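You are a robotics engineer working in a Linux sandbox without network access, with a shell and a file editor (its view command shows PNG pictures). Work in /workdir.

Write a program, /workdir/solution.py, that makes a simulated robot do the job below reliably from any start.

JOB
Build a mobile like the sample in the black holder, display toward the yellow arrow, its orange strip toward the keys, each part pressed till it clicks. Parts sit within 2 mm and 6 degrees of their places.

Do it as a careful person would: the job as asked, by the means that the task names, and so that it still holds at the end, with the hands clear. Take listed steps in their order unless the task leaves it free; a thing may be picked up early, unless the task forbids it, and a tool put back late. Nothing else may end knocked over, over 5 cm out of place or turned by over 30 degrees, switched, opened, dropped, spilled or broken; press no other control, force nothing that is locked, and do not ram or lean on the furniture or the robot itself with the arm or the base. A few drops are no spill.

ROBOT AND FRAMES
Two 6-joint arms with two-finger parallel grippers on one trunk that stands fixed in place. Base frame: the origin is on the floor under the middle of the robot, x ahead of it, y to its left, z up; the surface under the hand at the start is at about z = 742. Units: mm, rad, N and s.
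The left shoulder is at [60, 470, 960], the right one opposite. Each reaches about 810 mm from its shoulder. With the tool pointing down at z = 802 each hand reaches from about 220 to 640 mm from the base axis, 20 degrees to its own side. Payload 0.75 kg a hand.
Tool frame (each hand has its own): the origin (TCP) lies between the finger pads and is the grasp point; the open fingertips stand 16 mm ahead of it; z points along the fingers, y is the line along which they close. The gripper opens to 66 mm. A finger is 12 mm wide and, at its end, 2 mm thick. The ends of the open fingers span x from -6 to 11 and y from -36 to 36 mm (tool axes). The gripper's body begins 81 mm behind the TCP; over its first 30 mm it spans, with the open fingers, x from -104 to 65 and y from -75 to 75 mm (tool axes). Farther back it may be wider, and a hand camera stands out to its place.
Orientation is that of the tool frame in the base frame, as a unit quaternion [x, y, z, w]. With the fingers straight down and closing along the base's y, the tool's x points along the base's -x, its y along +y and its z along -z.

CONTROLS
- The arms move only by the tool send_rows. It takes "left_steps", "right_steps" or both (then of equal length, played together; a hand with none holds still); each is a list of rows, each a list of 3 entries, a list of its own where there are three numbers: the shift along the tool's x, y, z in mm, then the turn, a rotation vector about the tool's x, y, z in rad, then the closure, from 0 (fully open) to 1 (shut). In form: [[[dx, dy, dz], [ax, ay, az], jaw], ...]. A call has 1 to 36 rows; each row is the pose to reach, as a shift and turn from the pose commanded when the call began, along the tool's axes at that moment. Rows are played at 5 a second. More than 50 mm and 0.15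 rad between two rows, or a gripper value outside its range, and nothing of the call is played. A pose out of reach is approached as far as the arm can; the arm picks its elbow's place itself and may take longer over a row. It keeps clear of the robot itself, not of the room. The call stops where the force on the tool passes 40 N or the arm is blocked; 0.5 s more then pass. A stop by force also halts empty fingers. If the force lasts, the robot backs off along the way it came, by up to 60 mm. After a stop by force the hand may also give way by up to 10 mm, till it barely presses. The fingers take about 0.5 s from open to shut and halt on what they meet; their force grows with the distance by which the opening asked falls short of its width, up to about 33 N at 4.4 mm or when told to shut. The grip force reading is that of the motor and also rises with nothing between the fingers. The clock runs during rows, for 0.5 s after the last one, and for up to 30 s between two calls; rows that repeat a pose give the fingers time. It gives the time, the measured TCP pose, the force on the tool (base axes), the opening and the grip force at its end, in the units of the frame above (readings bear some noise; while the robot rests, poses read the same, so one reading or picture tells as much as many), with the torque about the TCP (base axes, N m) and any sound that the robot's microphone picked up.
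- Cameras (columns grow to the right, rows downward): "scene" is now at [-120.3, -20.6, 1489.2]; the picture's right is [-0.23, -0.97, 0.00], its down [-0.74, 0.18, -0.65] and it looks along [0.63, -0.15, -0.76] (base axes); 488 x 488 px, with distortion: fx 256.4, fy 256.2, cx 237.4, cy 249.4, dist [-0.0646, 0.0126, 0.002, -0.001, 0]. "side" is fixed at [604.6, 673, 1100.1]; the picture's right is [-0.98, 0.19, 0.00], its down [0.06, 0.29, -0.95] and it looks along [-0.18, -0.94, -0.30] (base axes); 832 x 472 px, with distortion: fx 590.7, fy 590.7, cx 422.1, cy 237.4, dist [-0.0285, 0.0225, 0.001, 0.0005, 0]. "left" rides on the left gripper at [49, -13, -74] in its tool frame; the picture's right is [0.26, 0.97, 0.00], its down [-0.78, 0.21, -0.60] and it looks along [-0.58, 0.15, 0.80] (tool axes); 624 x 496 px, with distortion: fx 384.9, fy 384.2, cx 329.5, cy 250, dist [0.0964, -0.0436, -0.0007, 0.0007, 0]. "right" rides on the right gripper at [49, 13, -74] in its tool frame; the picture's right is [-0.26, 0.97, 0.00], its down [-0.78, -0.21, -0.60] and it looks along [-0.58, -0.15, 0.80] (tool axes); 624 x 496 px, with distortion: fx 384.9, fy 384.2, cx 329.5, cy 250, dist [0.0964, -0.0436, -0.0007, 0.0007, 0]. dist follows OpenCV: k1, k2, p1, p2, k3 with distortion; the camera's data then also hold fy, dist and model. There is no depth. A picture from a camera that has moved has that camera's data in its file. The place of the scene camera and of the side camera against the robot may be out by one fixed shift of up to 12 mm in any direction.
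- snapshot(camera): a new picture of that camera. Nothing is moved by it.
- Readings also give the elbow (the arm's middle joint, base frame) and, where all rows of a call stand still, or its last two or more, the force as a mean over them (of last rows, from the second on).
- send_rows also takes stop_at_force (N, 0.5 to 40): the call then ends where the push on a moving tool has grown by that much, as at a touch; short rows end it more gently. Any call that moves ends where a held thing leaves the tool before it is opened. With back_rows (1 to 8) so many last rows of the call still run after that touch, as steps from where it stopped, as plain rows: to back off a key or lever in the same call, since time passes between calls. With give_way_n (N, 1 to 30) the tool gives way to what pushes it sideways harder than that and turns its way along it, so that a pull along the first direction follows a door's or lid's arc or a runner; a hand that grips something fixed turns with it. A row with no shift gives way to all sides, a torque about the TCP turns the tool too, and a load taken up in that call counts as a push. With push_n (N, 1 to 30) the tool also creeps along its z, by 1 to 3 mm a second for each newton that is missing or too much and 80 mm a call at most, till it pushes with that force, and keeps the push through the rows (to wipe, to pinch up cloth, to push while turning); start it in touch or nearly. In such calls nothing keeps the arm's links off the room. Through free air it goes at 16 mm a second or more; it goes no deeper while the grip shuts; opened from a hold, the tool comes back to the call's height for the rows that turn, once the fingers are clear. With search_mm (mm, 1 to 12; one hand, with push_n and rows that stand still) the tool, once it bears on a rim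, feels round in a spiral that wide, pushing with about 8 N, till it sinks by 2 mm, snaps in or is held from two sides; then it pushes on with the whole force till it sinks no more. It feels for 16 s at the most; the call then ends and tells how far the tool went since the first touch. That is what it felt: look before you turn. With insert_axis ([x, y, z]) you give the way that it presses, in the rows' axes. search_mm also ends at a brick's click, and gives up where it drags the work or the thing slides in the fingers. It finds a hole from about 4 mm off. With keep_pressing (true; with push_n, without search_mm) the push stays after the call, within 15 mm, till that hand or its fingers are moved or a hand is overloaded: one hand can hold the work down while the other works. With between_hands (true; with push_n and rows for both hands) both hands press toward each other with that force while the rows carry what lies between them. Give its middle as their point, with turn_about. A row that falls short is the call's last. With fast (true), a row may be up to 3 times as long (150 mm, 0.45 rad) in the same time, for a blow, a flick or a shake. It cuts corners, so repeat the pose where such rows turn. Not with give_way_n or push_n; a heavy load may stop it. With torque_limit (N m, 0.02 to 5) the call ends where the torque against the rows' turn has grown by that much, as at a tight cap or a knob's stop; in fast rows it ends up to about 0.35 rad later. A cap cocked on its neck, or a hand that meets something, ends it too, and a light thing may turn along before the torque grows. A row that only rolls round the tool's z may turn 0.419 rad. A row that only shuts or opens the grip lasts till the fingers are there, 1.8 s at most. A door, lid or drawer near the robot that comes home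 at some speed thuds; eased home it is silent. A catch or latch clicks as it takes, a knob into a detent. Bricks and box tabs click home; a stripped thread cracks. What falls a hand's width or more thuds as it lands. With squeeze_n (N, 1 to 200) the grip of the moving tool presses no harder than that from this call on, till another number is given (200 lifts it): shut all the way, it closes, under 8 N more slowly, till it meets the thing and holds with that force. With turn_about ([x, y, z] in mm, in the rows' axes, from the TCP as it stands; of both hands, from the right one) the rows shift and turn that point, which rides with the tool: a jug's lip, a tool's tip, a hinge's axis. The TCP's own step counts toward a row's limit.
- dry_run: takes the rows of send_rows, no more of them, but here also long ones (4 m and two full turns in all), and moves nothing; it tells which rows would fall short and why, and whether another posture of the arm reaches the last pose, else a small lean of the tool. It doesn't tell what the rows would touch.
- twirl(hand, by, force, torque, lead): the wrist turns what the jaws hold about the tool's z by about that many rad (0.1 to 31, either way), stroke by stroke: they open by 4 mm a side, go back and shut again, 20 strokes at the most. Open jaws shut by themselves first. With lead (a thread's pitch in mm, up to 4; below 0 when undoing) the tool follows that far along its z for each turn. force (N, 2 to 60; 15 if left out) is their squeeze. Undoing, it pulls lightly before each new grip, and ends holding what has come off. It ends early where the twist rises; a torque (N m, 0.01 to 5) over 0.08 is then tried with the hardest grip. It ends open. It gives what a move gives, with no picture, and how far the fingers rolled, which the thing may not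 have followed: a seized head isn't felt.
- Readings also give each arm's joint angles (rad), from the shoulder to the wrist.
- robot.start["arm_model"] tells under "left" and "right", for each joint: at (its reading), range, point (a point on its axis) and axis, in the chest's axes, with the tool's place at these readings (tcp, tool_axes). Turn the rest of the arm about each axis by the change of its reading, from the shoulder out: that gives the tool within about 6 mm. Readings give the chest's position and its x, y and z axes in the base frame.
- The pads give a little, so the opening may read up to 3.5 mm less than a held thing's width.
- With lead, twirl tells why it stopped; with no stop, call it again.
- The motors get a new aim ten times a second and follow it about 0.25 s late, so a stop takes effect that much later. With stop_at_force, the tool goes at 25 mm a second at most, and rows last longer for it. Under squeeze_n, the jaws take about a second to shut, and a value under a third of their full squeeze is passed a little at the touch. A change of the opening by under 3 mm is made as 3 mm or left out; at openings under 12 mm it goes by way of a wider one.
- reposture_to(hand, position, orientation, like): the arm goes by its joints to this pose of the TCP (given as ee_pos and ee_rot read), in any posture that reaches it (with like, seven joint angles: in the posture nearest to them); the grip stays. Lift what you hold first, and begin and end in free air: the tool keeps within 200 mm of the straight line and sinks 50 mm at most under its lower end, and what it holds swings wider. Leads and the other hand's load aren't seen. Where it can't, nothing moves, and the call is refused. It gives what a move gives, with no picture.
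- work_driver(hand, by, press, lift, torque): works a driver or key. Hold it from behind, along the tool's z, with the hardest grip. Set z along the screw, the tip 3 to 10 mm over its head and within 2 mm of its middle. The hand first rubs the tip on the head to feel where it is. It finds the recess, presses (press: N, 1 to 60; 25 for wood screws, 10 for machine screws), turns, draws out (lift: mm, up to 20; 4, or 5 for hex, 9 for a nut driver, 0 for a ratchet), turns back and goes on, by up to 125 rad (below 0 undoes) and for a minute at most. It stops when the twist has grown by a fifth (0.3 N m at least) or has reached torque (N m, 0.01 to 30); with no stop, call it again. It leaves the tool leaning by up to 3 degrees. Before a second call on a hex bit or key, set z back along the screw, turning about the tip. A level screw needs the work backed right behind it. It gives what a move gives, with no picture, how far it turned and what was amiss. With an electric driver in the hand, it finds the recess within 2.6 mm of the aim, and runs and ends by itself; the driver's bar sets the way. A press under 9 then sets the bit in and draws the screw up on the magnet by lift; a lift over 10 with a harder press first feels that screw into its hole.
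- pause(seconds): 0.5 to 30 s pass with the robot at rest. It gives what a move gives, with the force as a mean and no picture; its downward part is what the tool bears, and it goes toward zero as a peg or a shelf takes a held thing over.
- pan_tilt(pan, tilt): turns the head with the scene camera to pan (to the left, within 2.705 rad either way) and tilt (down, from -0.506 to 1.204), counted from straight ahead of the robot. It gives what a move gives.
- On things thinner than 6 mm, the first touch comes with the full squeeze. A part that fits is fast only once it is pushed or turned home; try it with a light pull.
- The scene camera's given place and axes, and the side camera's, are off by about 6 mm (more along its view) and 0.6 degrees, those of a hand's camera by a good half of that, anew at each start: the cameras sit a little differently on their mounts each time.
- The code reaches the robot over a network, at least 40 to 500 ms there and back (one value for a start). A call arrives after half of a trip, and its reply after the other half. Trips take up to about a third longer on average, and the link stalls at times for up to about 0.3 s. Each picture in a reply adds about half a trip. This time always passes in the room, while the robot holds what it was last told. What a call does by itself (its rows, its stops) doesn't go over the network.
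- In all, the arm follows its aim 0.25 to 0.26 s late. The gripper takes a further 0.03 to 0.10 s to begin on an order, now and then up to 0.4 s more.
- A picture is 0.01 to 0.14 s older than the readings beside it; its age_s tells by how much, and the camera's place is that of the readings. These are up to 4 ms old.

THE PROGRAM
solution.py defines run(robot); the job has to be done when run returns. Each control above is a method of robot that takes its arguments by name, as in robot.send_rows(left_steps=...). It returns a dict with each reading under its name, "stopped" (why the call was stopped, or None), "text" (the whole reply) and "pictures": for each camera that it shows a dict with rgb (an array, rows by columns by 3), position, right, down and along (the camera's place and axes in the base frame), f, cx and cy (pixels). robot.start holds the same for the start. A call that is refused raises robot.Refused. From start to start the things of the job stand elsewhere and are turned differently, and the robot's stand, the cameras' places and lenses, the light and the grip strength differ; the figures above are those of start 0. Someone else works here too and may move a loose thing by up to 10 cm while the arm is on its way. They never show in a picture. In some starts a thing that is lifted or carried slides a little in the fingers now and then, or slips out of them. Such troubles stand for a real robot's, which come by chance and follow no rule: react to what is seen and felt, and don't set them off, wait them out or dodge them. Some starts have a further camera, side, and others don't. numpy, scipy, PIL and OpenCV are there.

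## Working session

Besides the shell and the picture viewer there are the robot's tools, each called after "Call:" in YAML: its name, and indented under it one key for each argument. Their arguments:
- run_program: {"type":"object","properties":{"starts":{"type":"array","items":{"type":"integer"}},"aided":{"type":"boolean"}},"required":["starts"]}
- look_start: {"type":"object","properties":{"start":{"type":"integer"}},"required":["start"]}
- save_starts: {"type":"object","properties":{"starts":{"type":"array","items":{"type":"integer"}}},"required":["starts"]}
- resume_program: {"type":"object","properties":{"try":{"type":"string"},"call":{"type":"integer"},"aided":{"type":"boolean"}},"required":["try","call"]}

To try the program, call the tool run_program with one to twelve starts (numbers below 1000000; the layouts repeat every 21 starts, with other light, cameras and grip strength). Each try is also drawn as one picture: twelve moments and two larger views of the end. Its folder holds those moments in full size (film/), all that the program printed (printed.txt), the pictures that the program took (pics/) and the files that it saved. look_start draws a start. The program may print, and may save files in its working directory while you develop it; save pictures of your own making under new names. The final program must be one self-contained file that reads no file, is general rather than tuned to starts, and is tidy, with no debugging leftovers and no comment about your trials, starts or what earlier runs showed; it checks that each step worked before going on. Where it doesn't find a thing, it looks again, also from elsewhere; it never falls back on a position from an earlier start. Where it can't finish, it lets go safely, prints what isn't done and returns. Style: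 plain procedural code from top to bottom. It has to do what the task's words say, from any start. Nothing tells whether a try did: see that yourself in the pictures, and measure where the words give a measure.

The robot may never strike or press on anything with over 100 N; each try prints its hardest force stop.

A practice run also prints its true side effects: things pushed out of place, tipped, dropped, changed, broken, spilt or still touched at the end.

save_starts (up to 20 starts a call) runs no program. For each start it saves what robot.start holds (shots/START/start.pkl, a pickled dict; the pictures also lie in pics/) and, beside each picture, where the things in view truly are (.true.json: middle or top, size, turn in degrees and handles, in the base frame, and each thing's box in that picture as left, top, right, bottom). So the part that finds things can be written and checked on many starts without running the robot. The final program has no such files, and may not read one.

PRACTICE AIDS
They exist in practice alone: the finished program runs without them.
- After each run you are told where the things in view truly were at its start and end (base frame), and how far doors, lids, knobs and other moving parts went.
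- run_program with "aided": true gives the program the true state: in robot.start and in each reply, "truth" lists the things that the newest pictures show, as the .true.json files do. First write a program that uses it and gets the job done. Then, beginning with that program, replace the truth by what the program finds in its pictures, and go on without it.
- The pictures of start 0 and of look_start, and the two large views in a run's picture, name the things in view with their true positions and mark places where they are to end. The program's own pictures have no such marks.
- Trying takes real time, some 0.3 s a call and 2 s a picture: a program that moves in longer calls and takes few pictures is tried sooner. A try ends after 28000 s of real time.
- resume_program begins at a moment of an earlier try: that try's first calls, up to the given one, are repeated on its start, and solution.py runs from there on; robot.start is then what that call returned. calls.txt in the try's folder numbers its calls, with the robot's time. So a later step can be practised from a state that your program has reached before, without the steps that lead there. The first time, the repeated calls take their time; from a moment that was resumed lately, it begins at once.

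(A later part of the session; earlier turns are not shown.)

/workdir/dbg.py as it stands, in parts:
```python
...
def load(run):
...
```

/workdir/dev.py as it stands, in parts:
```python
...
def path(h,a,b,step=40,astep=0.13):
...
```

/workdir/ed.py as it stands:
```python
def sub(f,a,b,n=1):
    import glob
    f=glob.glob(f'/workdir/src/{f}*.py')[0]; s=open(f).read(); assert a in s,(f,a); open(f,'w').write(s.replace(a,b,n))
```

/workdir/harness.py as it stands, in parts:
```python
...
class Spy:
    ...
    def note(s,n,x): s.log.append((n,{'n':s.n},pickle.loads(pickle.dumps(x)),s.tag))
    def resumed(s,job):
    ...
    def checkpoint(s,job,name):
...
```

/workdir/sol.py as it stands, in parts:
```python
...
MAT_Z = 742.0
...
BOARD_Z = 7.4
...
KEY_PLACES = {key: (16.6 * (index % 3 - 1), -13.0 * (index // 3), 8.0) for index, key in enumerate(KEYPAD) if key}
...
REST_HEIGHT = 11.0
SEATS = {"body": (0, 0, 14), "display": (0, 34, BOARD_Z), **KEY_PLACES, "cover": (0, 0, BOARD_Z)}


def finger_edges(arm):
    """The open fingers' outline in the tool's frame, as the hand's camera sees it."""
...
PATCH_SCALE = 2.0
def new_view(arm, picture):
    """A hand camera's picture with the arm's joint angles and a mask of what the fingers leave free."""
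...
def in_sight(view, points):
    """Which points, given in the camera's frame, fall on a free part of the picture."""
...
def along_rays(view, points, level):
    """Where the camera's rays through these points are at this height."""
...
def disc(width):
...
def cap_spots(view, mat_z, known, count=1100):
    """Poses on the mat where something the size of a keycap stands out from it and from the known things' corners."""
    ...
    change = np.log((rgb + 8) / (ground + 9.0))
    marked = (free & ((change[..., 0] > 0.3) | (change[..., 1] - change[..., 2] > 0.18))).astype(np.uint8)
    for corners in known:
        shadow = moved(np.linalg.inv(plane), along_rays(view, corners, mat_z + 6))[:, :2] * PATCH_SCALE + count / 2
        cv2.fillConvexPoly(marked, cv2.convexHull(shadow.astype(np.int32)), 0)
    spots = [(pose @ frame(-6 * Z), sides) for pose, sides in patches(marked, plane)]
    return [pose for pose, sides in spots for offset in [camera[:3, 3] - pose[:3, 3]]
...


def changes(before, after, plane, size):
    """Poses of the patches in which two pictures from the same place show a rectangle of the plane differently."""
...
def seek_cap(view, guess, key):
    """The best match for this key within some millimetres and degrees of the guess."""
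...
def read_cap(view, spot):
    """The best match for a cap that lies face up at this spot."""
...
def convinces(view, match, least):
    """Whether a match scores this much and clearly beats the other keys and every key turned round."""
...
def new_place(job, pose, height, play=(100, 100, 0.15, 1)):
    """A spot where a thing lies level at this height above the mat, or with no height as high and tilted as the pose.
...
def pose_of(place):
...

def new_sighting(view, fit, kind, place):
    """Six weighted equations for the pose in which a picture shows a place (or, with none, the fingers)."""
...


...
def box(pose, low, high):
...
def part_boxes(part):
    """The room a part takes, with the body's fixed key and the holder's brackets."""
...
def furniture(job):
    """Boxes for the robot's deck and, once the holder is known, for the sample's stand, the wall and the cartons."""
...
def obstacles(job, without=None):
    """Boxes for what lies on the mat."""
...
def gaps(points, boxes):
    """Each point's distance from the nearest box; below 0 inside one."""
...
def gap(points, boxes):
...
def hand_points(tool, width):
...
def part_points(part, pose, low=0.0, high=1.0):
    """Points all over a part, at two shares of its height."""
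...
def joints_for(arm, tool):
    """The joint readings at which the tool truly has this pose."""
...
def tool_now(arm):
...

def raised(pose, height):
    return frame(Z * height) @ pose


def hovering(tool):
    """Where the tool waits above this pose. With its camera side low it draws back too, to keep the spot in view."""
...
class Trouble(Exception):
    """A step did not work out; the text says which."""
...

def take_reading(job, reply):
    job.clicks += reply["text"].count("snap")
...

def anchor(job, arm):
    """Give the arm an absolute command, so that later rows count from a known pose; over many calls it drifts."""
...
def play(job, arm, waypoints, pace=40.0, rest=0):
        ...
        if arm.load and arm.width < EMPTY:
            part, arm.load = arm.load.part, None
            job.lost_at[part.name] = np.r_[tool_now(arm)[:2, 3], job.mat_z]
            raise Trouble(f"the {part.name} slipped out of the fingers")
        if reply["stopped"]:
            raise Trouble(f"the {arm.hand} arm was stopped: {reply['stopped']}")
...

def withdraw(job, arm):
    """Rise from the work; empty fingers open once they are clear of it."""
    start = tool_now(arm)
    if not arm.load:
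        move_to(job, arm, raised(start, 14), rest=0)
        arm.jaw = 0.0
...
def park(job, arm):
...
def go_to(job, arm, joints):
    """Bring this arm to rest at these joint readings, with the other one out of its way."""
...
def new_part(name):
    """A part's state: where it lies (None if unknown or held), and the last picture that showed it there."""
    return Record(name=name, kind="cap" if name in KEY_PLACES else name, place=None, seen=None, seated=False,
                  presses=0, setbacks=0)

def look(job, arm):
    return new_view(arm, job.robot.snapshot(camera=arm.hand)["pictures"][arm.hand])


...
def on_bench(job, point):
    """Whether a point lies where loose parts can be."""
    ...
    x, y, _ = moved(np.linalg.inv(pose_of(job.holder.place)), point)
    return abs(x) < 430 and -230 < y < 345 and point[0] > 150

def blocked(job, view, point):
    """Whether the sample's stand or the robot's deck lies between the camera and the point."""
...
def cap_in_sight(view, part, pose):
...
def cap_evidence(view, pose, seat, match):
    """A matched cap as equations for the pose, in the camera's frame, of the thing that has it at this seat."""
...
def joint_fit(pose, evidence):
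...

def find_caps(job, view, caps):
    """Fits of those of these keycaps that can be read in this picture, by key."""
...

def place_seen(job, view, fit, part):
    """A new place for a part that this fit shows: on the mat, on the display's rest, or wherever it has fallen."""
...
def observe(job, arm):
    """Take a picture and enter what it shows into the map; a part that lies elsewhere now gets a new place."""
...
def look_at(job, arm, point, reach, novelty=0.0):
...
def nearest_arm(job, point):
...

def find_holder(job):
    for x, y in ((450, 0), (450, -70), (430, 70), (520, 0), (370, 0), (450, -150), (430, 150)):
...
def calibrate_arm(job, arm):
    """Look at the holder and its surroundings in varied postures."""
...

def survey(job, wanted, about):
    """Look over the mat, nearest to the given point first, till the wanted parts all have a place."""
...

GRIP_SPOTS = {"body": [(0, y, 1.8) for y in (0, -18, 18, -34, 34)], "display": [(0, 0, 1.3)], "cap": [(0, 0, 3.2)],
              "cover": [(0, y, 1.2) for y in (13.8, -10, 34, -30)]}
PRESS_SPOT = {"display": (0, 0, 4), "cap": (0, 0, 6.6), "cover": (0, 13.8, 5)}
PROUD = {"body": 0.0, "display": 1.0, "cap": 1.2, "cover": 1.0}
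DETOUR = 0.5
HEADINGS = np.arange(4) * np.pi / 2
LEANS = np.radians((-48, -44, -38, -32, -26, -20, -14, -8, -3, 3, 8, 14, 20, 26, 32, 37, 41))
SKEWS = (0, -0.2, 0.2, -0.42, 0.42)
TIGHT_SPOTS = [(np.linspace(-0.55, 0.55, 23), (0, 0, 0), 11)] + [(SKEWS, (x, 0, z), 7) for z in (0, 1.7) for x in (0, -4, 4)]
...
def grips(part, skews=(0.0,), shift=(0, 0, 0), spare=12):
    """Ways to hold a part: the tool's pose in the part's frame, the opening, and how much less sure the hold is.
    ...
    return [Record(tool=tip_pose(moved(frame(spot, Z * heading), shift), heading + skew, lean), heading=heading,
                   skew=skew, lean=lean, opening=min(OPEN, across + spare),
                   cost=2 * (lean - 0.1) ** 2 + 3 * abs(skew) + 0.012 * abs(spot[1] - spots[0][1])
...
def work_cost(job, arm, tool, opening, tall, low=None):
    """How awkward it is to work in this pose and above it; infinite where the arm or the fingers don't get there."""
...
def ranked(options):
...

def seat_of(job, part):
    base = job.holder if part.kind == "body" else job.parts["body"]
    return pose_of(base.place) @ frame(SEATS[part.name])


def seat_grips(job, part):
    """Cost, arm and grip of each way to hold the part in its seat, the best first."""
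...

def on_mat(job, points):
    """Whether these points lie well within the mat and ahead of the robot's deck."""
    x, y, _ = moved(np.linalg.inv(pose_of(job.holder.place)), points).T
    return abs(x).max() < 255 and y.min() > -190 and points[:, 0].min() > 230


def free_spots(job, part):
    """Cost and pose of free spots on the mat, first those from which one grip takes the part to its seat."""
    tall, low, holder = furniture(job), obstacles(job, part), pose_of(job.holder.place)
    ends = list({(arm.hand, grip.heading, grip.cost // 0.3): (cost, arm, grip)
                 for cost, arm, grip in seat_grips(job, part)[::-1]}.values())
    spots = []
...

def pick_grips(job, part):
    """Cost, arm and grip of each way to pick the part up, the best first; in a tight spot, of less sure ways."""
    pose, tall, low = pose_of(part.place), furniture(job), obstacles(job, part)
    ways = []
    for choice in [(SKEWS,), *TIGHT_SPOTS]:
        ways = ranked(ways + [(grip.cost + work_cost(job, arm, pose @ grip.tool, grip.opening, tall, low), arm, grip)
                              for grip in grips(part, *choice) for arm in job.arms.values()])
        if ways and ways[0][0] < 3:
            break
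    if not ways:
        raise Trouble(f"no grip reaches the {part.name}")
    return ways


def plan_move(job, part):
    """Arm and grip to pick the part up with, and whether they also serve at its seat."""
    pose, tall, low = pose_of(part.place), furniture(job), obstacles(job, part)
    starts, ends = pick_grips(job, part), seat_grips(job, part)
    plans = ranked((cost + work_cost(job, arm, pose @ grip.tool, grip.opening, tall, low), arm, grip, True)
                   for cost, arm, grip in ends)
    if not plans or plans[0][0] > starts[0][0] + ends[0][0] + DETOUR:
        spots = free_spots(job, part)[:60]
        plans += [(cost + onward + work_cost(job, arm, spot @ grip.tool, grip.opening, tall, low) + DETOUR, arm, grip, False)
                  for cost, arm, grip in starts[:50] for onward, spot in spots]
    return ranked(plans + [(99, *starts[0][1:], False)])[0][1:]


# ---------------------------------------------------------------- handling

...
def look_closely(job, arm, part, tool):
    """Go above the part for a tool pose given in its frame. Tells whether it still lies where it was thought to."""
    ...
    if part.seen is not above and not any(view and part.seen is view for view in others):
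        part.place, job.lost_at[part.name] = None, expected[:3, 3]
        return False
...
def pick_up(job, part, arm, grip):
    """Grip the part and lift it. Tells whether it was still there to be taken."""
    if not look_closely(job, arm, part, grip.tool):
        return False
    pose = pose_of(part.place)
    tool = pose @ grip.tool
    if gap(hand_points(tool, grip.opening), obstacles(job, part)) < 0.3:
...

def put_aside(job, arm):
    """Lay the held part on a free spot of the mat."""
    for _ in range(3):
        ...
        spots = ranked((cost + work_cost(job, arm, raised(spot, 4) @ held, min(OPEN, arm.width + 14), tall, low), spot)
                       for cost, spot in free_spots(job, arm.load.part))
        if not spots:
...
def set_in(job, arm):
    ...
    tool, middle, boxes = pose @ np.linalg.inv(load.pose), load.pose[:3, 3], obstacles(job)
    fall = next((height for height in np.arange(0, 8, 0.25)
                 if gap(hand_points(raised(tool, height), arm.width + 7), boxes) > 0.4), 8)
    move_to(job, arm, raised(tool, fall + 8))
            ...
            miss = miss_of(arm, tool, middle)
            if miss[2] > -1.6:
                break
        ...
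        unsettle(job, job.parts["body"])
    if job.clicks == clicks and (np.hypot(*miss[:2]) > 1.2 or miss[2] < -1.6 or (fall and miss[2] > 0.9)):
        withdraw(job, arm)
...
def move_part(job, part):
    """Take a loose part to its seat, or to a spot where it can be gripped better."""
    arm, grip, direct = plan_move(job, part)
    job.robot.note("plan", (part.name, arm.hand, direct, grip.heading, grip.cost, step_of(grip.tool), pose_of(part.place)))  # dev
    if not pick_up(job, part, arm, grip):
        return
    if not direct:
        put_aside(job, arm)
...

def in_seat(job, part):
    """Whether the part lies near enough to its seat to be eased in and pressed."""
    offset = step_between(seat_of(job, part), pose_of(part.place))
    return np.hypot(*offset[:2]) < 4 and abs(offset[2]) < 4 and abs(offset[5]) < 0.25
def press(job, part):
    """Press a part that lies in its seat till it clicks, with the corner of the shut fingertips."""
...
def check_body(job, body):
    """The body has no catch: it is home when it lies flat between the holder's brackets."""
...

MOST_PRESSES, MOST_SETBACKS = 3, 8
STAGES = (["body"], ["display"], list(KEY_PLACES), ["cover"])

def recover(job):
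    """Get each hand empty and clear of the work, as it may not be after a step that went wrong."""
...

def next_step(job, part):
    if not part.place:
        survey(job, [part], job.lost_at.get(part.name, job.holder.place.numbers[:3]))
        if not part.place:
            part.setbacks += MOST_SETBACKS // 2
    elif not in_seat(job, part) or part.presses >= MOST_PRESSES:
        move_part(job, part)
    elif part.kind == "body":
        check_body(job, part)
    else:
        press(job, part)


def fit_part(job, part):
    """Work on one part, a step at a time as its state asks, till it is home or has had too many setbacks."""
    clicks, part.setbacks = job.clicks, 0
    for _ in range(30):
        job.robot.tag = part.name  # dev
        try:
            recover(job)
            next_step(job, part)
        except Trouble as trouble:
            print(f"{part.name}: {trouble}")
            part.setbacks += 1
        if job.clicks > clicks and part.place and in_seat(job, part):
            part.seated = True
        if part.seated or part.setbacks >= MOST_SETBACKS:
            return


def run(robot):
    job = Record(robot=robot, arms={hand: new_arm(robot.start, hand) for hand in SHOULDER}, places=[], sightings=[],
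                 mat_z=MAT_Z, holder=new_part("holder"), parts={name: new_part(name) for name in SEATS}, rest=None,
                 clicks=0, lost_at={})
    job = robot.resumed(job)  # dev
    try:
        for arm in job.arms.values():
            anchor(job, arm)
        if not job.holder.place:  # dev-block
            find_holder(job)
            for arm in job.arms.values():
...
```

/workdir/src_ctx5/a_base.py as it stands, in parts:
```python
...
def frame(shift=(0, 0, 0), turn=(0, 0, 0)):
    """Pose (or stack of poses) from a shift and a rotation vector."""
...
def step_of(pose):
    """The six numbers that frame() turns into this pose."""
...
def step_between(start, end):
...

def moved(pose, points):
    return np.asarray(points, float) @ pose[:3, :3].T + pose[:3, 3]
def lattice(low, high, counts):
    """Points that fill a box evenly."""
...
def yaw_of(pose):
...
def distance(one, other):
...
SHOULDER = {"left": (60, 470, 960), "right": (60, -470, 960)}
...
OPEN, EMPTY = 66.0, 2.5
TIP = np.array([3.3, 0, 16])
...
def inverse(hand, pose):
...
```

View /workdir/tmp/a.png

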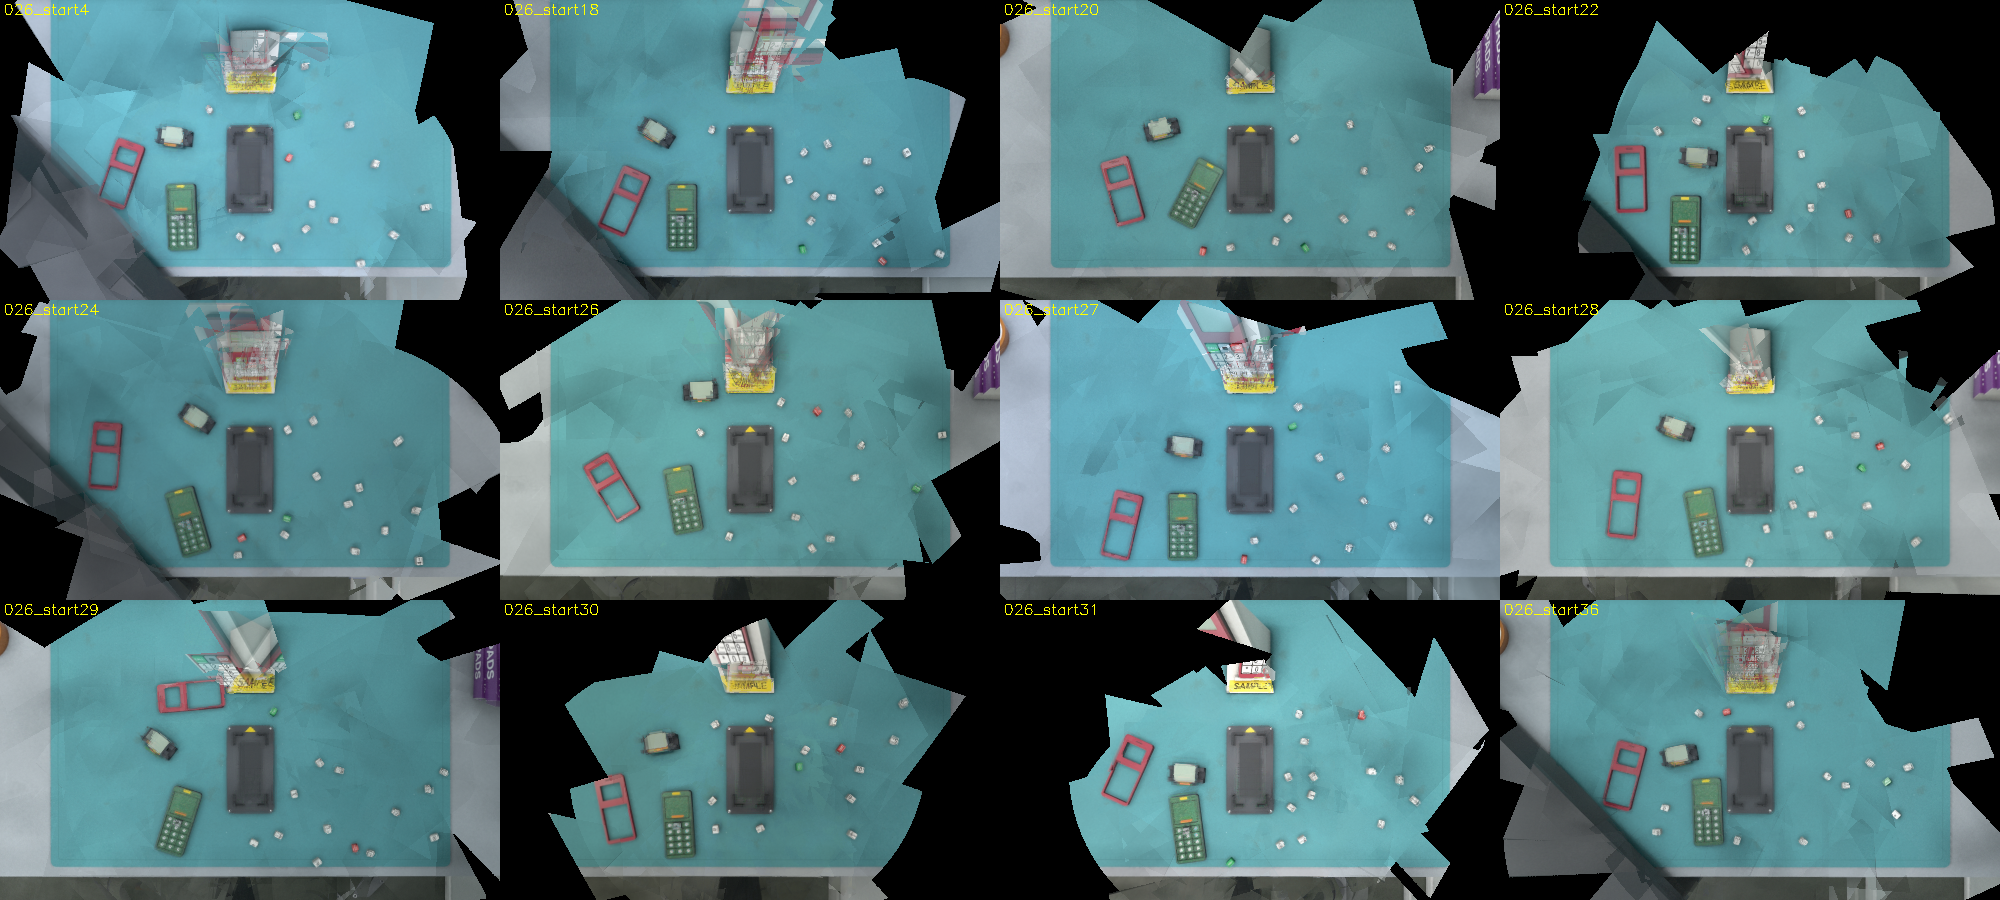

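```bash
cd /workdir && export OPENBLAS_NUM_THREADS=1 && cat > tmp/edit2.py <<'E'
import sys,glob; sys.path.insert(0,'/workdir')
from ed import sub
def cut(f,start,end,new):
    p=glob.glob(f'/workdir/src/{f}*.py')[0]; s=open(p).read(); a=s.index(start); b=s.index(end,a) if end else len(s)
    open(p,'w').write(s[:a]+new+s[b:])

sub('c','''    marked = (free & ((change[..., 0] > 0.3) | (change[..., 1] - change[..., 2] > 0.18))).astype(np.uint8)
    for corners in known:
        shadow = moved(np.linalg.inv(plane), along_rays(view, corners, mat_z + 6))[:, :2] * PATCH_SCALE + count / 2
        cv2.fillConvexPoly(marked, cv2.convexHull(shadow.astype(np.int32)), 0)
''','''    free = free.astype(np.uint8)
    for corners in known:
        shadow = moved(np.linalg.inv(plane), along_rays(view, corners, mat_z + 6))[:, :2] * PATCH_SCALE + count / 2
        cv2.fillConvexPoly(free, cv2.convexHull(shadow.astype(np.int32)), 0)
    marked = cv2.erode(free, disc(5)) & ((change[..., 0] > 0.3) | (change[..., 1] - change[..., 2] > 0.18))
''')
sub('b','''SEATS = {"body": (0, 0, 14), "display": (0, 34, BOARD_Z), **KEY_PLACES, "cover": (0, 0, BOARD_Z)}
''','''SEATS = {"body": (0, 0, 14), "display": (0, 34, BOARD_Z), **KEY_PLACES, "cover": (0, 0, BOARD_Z)}
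PROUD = {"body": 0.0, "display": 1.0, "cap": 1.2, "cover": 1.0}
MAT_FRONT = -194.0
''')
sub('g','''PROUD = {"body": 0.0, "display": 1.0, "cap": 1.2, "cover": 1.0}
''','')
sub('a','''def moved(pose, points):''','''def raised(pose, height):
    return frame(Z * height) @ pose


def moved(pose, points):''')
sub('e','''def raised(pose, height):
    return frame(Z * height) @ pose


''','')
sub('g','''def seat_of(job, part):
    base = job.holder if part.kind == "body" else job.parts["body"]
    return pose_of(base.place) @ frame(SEATS[part.name])


''','')
sub('d','''def new_sighting(''','''def seat_of(job, part):
    base = job.holder if part.kind == "body" else job.parts["body"]
    return pose_of(base.place) @ frame(SEATS[part.name])


def new_sighting(''')

# motion
cut('e','def take_reading(','def anchor(','''def listen(job, reply):
    """Count the catches that were heard to take and to let go."""
    sounds = reply["text"].partition("heard:")[2]
    job.clicks, job.pops = job.clicks + sounds.count("snap"), job.pops + sounds.count("pop")
    if "pop" in sounds:
        job.popped_at = min((tool_now(arm) @ frame(TIP) for arm in job.arms.values()), key=lambda tip: tip[2, 3])


def take_reading(job, reply):
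    for arm in job.arms.values():
        arm.joints, arm.width = inverse(arm.hand, read_pose(reply, arm.hand)), reply[arm.hand + "_width"]
        arm.posture = list(reply[arm.hand + "_joint angles"])
    listen(job, reply)


def lose_load(job, arm):
    """Note where the held part was lost. Over its seat, it has most likely fallen into it."""
    part, pose, arm.load = arm.load.part, tool_now(arm) @ arm.load.pose, None
    job.lost_at[part.name], seat = frame(np.r_[pose[:2, 3], job.mat_z], Z * yaw_of(pose)), seat_of(job, part)
    if np.hypot(*step_between(seat, pose)[:2]) < 5:
        part.place, part.presses = new_place(job, raised(seat, PROUD[part.kind]), None), 0
    raise Trouble(f"the {part.name} slipped out of the fingers")


''')
sub('e','''            part, arm.load = arm.load.part, None
            job.lost_at[part.name] = np.r_[tool_now(arm)[:2, 3], job.mat_z]
            raise Trouble(f"the {part.name} slipped out of the fingers")
''','''            lose_load(job, arm)
''')

# finding
sub('f','''presses=0, setbacks=0)''','''presses=0, setbacks=0, rounds=0)''')
sub('f','''    return new_view(arm, job.robot.snapshot(camera=arm.hand)["pictures"][arm.hand])
''','''    reply = job.robot.snapshot(camera=arm.hand)
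    listen(job, reply)
    return new_view(arm, reply["pictures"][arm.hand])
''')
sub('f','return abs(x) < 430 and -230 < y < 345 and point[0] > 150','return abs(x) < 430 and MAT_FRONT - 20 < y < 345 and point[0] > 150')
cut('f','def find_caps(','def place_seen(','''def mat_spots(job, view, but=()):
    """Poses on the mat where the picture shows something like a keycap, apart from all known parts but these."""
    known = [part_points(part, pose_of(part.place)) for part in job.parts.values() if part.place and part.name not in but]
    taken = furniture(job)
    if job.holder.place:
        known += [moved(pose_of(job.holder.place), lattice((-450, MAT_FRONT - 60, 0), (450, MAT_FRONT, 0), (2, 2, 1)))]
        taken += part_boxes(job.holder)
    return [spot for spot in cap_spots(view, job.mat_z, known) for point in [spot[:3, 3]]
            if distance(spot, true_camera(view)) < 350 and on_bench(job, point) and not blocked(job, view, point)
            and gap(point + 4 * Z, taken) > 0]


def holder_spots(job, view):
    """Poses on the holder and the phone where something has come to lie since the overview, if this is its like."""
    before, spots = job.overview, []
    if before and before.arm is view.arm and abs(before.joints - view.joints).max() < 0.03:
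        body = pose_of(job.parts["body"].place)
        floors = obstacles(job) + [box(body, (-25, -59, 0), (25, 7, 9.2))]
        for patch in changes(before, view, body @ frame(Z * 12), (105, 185)):
            ray = along_rays(view, patch[:3, 3], job.mat_z + np.arange(45, 3.2, -0.25)[:, None])
            middle = ray[np.argmax(np.r_[gaps(ray[:-1], floors) < 3.3, True])]
            spots.append(frame(middle - 3.3 * Z, Z * yaw_of(patch)))
    return spots


def find_caps(job, view, caps):
    """Fits of those of these keycaps that can be read in this picture, by key."""
    camera, matches = true_camera(view), {}
    for part in caps:
        if part.place and cap_in_sight(view, part, pose_of(part.place)):
            match = seek_cap(view, pose_of(part.place), part.name)
            job.robot.note("known", (part.name, match.score, step_between(pose_of(part.place), match.pose), distance(camera, match.pose)))  # dev
            if convinces(view, match, 0.85):
                matches[part.name] = match
    open_keys = [part.name for part in caps if part.name not in matches]
    for spot in mat_spots(job, view, open_keys) + holder_spots(job, view) if open_keys else []:
        match = read_cap(view, spot[:3, 3])
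        if match.key in open_keys and convinces(view, match, 0.89):
            matches[match.key] = match
    poses = {key: np.linalg.inv(camera) @ match.pose for key, match in matches.items()}
    return {key: joint_fit(pose, [cap_evidence(view, pose, 0, matches[key])]) for key, pose in poses.items()}


''')
sub('f','''def find_holder(job):''','''def working_arm(job):
    return min(job.arms.values(), key=lambda arm: abs(tool_now(arm)[1, 3]))


def find_holder(job):''')
cut('f','def survey(',None,'''def survey(job, about):
    """Look over the mat, nearest to the given point first and three times at most, and yield each view."""
    grid = moved(pose_of(job.holder.place),
                 [(x, y, 0) for x in np.arange(-380, 381, 40) for y in np.arange(-180, 301, 40)])
    grid = grid[(grid[:, 0] > 200) & (gaps(grid, furniture(job)) > 10)]
    looks = np.zeros(len(grid))
    while looks.min() < 3:
        crossing = np.array([nearest_arm(job, point) is not working_arm(job) for point in grid])
        index = np.argmin(np.linalg.norm(grid - about, axis=1) + 150 * crossing + 1000 * looks)
        outward = (grid[index] - about) / max(np.linalg.norm(grid[index] - about), 100) * 50
        view = look_at(job, nearest_arm(job, grid[index]), grid[index] + outward, 290, 0.5)
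        covered = np.arange(len(grid)) == index
        if view:
            camera = true_camera(view)
            covered |= np.all([in_sight(view, moved(np.linalg.inv(camera), grid + offset))
                               for offset in (25 * X, -25 * X, 25 * Y, -25 * Y)]
                              + [np.linalg.norm(grid - camera[:3, 3], axis=1) < 335], axis=0)
            yield view
        looks += covered


def find_parts(job):
    for _ in survey(job, job.holder.place.numbers[:3]):
        if all(part.place for part in job.parts.values()):
            return


def search_near(job, part, about):
    """Look closely at a pose on the mat. Gives the pose, turned like that one, of a keycap there that can't be read."""
    view = look_at(job, nearest_arm(job, about[:3, 3]), about[:3, 3], 180)
    spots = [spot for spot in mat_spots(job, view) if distance(spot, about) < 45] if view and not part.place else []
    spots += [spot @ frame(turn=Z * np.pi) for spot in spots]
    return min(spots, key=lambda spot: distance(spot, about) - spot[:3, 0] @ about[:3, 0], default=None)


def search_holder(job, part, about):
    """Repeat the overview of the holder. Gives the pose of what has come to lie there."""
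    if not job.overview:
        return None
    go_to(job, job.overview.arm, job.overview.joints)
    return next(iter(holder_spots(job, observe(job, job.overview.arm))), None)


def search_mat(job, part, about):
    """Look over the mat till the part is found. Gives the pose of a keycap that can't be read, if one turns up first."""
    for view in survey(job, about[:3, 3]):
        for spot in mat_spots(job, view) if part.kind == "cap" else []:
            stray = None if part.place else search_near(job, part, spot)
            if stray is not None:
                return stray
        if part.place:
            break
    return None
''')

# grips
sub('g','''"display": [(0, 0, 1.3)]''','''"display": [(0, 0, 0.6)]''')
sub('g','''"cover": [(0, y, 1.2) for''','''"cover": [(0, y, 0.8) for''')
cut('g','def seat_grips(','def on_mat(','''def opens_freely(tool, width, boxes):
    """Whether fingers that hold something this wide have room to let go of it."""
    return gap(hand_points(tool, width + 7), boxes) > 0.4


def seat_grips(job, part):
    """Cost, arm and grip of each way to hold the part in its seat, the best first; one that has to drop it is worse."""
    seat, tall, low = raised(seat_of(job, part), PROUD[part.kind]), furniture(job), obstacles(job, part)
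    ways = ranked((grip.cost + work_cost(job, arm, seat @ grip.tool, grip.opening, tall) + DETOUR * cramped, arm, grip)
                  for grip in grips(part) if -0.5 < grip.lean < 0.67
                  for cramped in [not opens_freely(seat @ grip.tool, grip.across - 1, low)] for arm in job.arms.values())
    if not ways:
        raise Trouble(f"no grip reaches the seat of the {part.name}")
    return ways


def rolling_grips(job, part):
    """Cost, arm and grip of each way to hold a keycap with the fingers pointing far toward its y."""
    return [(grip.cost, arm, grip) for grip in grips(part) if grip.tool[1, 2] > 0.65 for arm in job.arms.values()]


def taking(job, part, ways):
    """Those of these ways to hold the part that can take it from where it lies, with that cost added, the best first.

    Fingers that would brush a neighbour as they shut are a last resort.
    """
    pose, tall, low = pose_of(part.place), furniture(job), obstacles(job, part)
    ways = ranked((cost + work_cost(job, arm, pose @ grip.tool, grip.opening, tall, low), arm, grip)
                  for cost, arm, grip in ways)
    return ranked((cost + 3 * any(gap(hand_points(pose @ grip.tool, grip.opening - shut), low) < 0 for shut in (6, 12)),
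                   arm, grip) for cost, arm, grip in ways)


''')
sub('g','skew=skew, lean=lean, opening=min(OPEN, across + spare),','skew=skew, lean=lean, across=across, opening=min(OPEN, across + spare),')
sub('g','y.min() > -190 and','y.min() > MAT_FRONT + 4 and')
sub('g','''def free_spots(job, part):
    """Cost and pose of free spots on the mat, first those from which one grip takes the part to its seat."""''','''def free_spots(job, part, ends):
    """Cost and pose of free spots on the mat, first those where one of these ways to hold the part can take it."""''')
sub('g','''    ends = list({(arm.hand, grip.heading, grip.cost // 0.3): (cost, arm, grip)
                 for cost, arm, grip in seat_grips(job, part)[::-1]}.values())''','''    ends = {(arm.hand, grip.heading, grip.cost // 0.3): (cost, arm, grip) for cost, arm, grip in ends[::-1]}.values()''')
cut('g','def pick_grips(','# ---------------------------------------------------------------- handling','''def pick_grips(job, part):
    """Cost, arm and grip of each way to pick the part up, the best first; in a tight spot, of less sure ways."""
    ways = []
    for choice in [(SKEWS,), *TIGHT_SPOTS]:
        more = [(grip.cost, arm, grip) for grip in grips(part, *choice) for arm in job.arms.values()]
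        ways = ranked(ways + taking(job, part, more))
        if ways and ways[0][0] < 3:
            break
    if not ways:
        raise Trouble(f"no grip reaches the {part.name}")
    return ways


def plan_move(job, part):
    """Arm and grip to pick the part up with, and whether they also serve at its seat."""
    tall, low = furniture(job), obstacles(job, part)
    starts, ends = pick_grips(job, part), seat_grips(job, part)
    plans = [(*way, True) for way in taking(job, part, ends)]
    if not plans or plans[0][0] > starts[0][0] + ends[0][0] + DETOUR:
        spots = free_spots(job, part, ends)[:60]
        plans += [(cost + onward + work_cost(job, arm, spot @ grip.tool, grip.opening, tall, low) + DETOUR, arm, grip, False)
                  for cost, arm, grip in starts[:50] for onward, spot in spots]
    return ranked(plans + [(99, *starts[0][1:], False)])[0][1:]


''')
sub('g','part.place, job.lost_at[part.name] = None, expected[:3, 3]','part.place, job.lost_at[part.name] = None, raised(expected, job.mat_z - expected[2, 3])')
sub('g','''    """Grip the part and lift it. Tells whether it was still there to be taken."""
    if not look_closely(job, arm, part, grip.tool):
        return False
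''','''    """From above the part, grip it and lift it."""
''')
sub('g','''    withdraw(job, arm)
    return True


def let_go''','''    withdraw(job, arm)


def let_go''')
sub('g','''def put_aside(job, arm):
    """Lay the held part on a free spot of the mat."""''','''def put_aside(job, arm, onward=seat_grips):
    """Lay the held part on a free spot of the mat, where the onward grips can take it."""''')
sub('g','for cost, spot in free_spots(job, arm.load.part))','for cost, spot in free_spots(job, arm.load.part, onward(job, arm.load.part)))')
sub('g','''    fall = next((height for height in np.arange(0, 8, 0.25)
                 if gap(hand_points(raised(tool, height), arm.width + 7), boxes) > 0.4), 8)''','''    fall = next((height for height in np.arange(0, 8, 0.25) if opens_freely(raised(tool, height), arm.width, boxes)), 8)''')
sub('g','if miss[2] > -1.6:','if miss[2] > -2.6:')
sub('g','or miss[2] < -1.6 or','or miss[2] < -2.6 or')
sub('g','''    arm, grip, direct = plan_move(job, part)
''','''    if part.kind == "cap" and not job.overview:
        job.overview = look_at(job, working_arm(job), job.parts["body"].place.numbers[:3], 270)
    arm, grip, direct = plan_move(job, part)
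''')
sub('g','''    if not pick_up(job, part, arm, grip):
        return
''','''    if not look_closely(job, arm, part, grip.tool):
        return
    pick_up(job, part, arm, grip)
''')
sub('g','''def in_seat(job, part):
    """Whether the part lies near enough to its seat to be eased in and pressed."""
''','''def roll_over(job, part, pose):
    """Tip a keycap that does not show its legend onto its next face, or take it to where that can be done."""
    part.place, job.lost_at[part.name] = new_place(job, pose, None), raised(pose, job.mat_z - pose[2, 3])
    try:
        rolls = [way for way in taking(job, part, rolling_grips(job, part)) if way[0] < 5]
        _, arm, grip = (rolls or pick_grips(job, part))[0]
        job.robot.note("plan", (part.name + " roll" * bool(rolls) + " stray", arm.hand, False, grip.heading, grip.cost, step_of(grip.tool), pose))  # dev
        go_to(job, arm, joints_for(arm, hovering(pose @ grip.tool)))
        pick_up(job, part, arm, grip)
        if rolls:
            arm.load.pose = arm.load.pose @ frame(Z * 3.2, X * ROLL) @ frame(Z * -6)
        put_aside(job, arm, rolling_grips)
        job.lost_at[part.name] = pose_of(part.place)
    finally:
        part.place = None


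def seek_part(job, part):
    """Look for a part that has no place. A keycap may have fallen onto the holder, or onto its side or face."""
    about = job.lost_at.get(part.name, pose_of(job.holder.place))
    for search in (search_near, search_holder, search_mat) if part.kind == "cap" else (search_mat,):
        stray = search(job, part, about)
        if part.place:
            return
        if stray is not None:
            roll_over(job, part, stray)
            return
    part.setbacks = MOST_SETBACKS
    raise Trouble(f"the {part.name} is nowhere to be seen")


def in_seat(job, part):
    """Whether the part lies near enough to its seat to be eased in and pressed."""
    if not part.place:
        return False
''')
sub('g','DETOUR = 0.5\n','DETOUR = 0.5\nROLL = np.radians(80)\nMOST_PRESSES, MOST_SETBACKS, MOST_ROUNDS = 3, 8, 2\n')
cut('g','MOST_PRESSES, MOST_SETBACKS = 3, 8','def recover(','''# In this order all keycaps but the last two have two opposite sides free for the fingers.
STAGES = (["body"], ["display"], "call end 4 6 * # 1 3 7 9 5 0 2 8".split(), ["cover"])


''')
cut('g','def next_step(',None,'''def next_step(job, part):
    if not part.place:
        seek_part(job, part)
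    elif not in_seat(job, part) or part.presses >= MOST_PRESSES:
        move_part(job, part)
    elif part.kind == "body":
        check_body(job, part)
    else:
        press(job, part)


def attempt(job, part, step):
    """Take a step with the part, from empty hands. Tells whether something clicked."""
    clicks = job.clicks
    job.robot.tag = part.name  # dev
    try:
        recover(job)
        step(job, part)
    except Trouble as trouble:
        print(f"{part.name}: {trouble}")
        part.setbacks += 1
    return job.clicks > clicks


def fit_part(job, part):
    """Work on one part, a step at a time as its state asks, till it is home or has had too many setbacks."""
    part.setbacks, part.rounds = 0, part.rounds + 1
    for _ in range(30):
        if attempt(job, part, next_step) and in_seat(job, part):
            part.seated, job.overview = True, None
        if part.seated or part.setbacks >= MOST_SETBACKS:
            return


def caught_parts(job):
    return [part for part in job.parts.values() if part.seated and part.kind != "body"]


def mend(job):
    """A pop that no click has made up for means that a part has come loose: press those near it again."""
    suspects = [part for part in caught_parts(job) if part.kind != "display" or not job.parts["cover"].seated]
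    for part in sorted(suspects, key=lambda part: distance(pose_of(part.place), job.popped_at))[:6]:
        if job.clicks - job.pops < len(caught_parts(job)):
            part.seated = False
            attempt(job, part, press)
            part.seated, part.rounds = in_seat(job, part), 0
    job.pops = job.clicks - len(caught_parts(job))


def next_part(job):
    """The part to work on: of the first stage that isn't complete, the one that was tried least."""
    for stage in STAGES:
        parts = [job.parts[name] for name in stage if not job.parts[name].seated]
        if parts:
            return min(parts, key=lambda part: part.rounds)
    return None


def run(robot):
    job = Record(robot=robot, arms={hand: new_arm(robot.start, hand) for hand in SHOULDER}, places=[], sightings=[],
                 mat_z=MAT_Z, holder=new_part("holder"), parts={name: new_part(name) for name in SEATS}, rest=None,
                 overview=None, lost_at={}, clicks=0, pops=0, popped_at=np.eye(4))
    job = robot.resumed(job)  # dev
    try:
        for arm in job.arms.values():
            anchor(job, arm)
        if not job.holder.place:  # dev-block
            find_holder(job)
            for arm in job.arms.values():
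                calibrate_arm(job, arm)
            find_parts(job)
        while part := next_part(job):
            if part.rounds == MOST_ROUNDS:
                raise Trouble(f"the {part.name} could not be fitted")
            robot.checkpoint(job, part.name)  # dev
            fit_part(job, part)
            mend(job)
    except Trouble as trouble:
        print(f"Stopped: {trouble}. Not fitted:", ", ".join(part.name for part in job.parts.values() if not part.seated))
    try:
        recover(job)
        for arm in job.arms.values():
            park(job, arm)
    except Trouble as trouble:
        print(f"The hands are not clear: {trouble}")
''')
E
python tmp/edit2.py && python build.py && python -c "import sol" && grep -n "def forward" -A8 src/a_base.py | head -3; ls t5*.py; sed -n 1,60p t58.py
```

```text
75:def forward(hand, joints):
76-    """Tool pose (or stack of poses) at these joint angles."""
77-    pose = frame(SHOULDER[hand])
t5.py
t50.py
t51.py
t52.py
t53.py
t54.py
t55.py
t56.py
t57.py
t58.py
from rp import *
S=[s for s in shots('025_start14') if s.i>825]; ims=[]; job=ck('025_start14/ck_last.pkl')
P=np.array([416-4,6,748.])
keep=[]
for s in S:
    v=view_of(s); c=np.linalg.inv(true_camera(v))@np.r_[P,1]
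    if in_sight(v,c[None,:3])[0] and np.linalg.norm(c[:3])<340:
        u=project(v,c[:3]).astype(int); im=np.pad(s.pic['rgb'],((60,60),(60,60),(0,0)))[u[1]:u[1]+120,u[0]:u[0]+120]
        im=cv2.resize(gam(im),None,fx=2,fy=2); cv2.putText(im,f'{s.i} {s.hand[0]} {np.linalg.norm(c[:3]):.0f}',(3,14),0,.5,(0,255,255)); ims.append(im); keep.append(s)
print(len(S),len(ims)); grid(ims[:15],5,'tmp/a.png'); pickle.dump(keep,open('tmp/side.pkl','wb'))
```

```bash
cd /workdir && ls && wc -l src/*.py
```

```text
__pycache__
ana.py
ba.py
bodyfit.py
build.py
calib0.py
dbg.py
dev.py
e1.py
ed.py
errfit.py
exp.py
harness.py
kin.py
pics
plot.py
refit.py
rp.py
runs
shots
show.py
sol.py
solution.py
src
src_ctx3
src_ctx4
src_ctx5
start0
t1.py
t10.py
t11.py
t12.py
t13.py
t14.py
t15.py
t16.py
t17.py
t18.py
t19.py
t2.py
t20.py
t21.py
t22.py
t23.py
t24.py
t25.py
t26.py
t27.py
t3.py
t30.py
t31.py
t32.py
t33.py
t34.py
t35.py
t36.py
t37.py
t38.py
t39.py
t4.py
t40.py
t41.py
t42.py
t43.py
t44.py
t45.py
t46.py
t47.py
t48.py
t49.py
t5.py
t50.py
t51.py
t52.py
t53.py
t54.py
t55.py
t56.py
t57.py
t58.py
t6.py
t60.py
t61.py
t62.py
t63.py
t64.py
t65.py
t7.py
t8.py
t9.py
tmp
vis.py
  123 src/a_base.py
   97 src/b_models.py
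  266 src/c_vision.py
   88 src/d_map.py
  303 src/e_motion.py
  343 src/f_survey.py
  457 src/g_assemble.py
 1677 total
```

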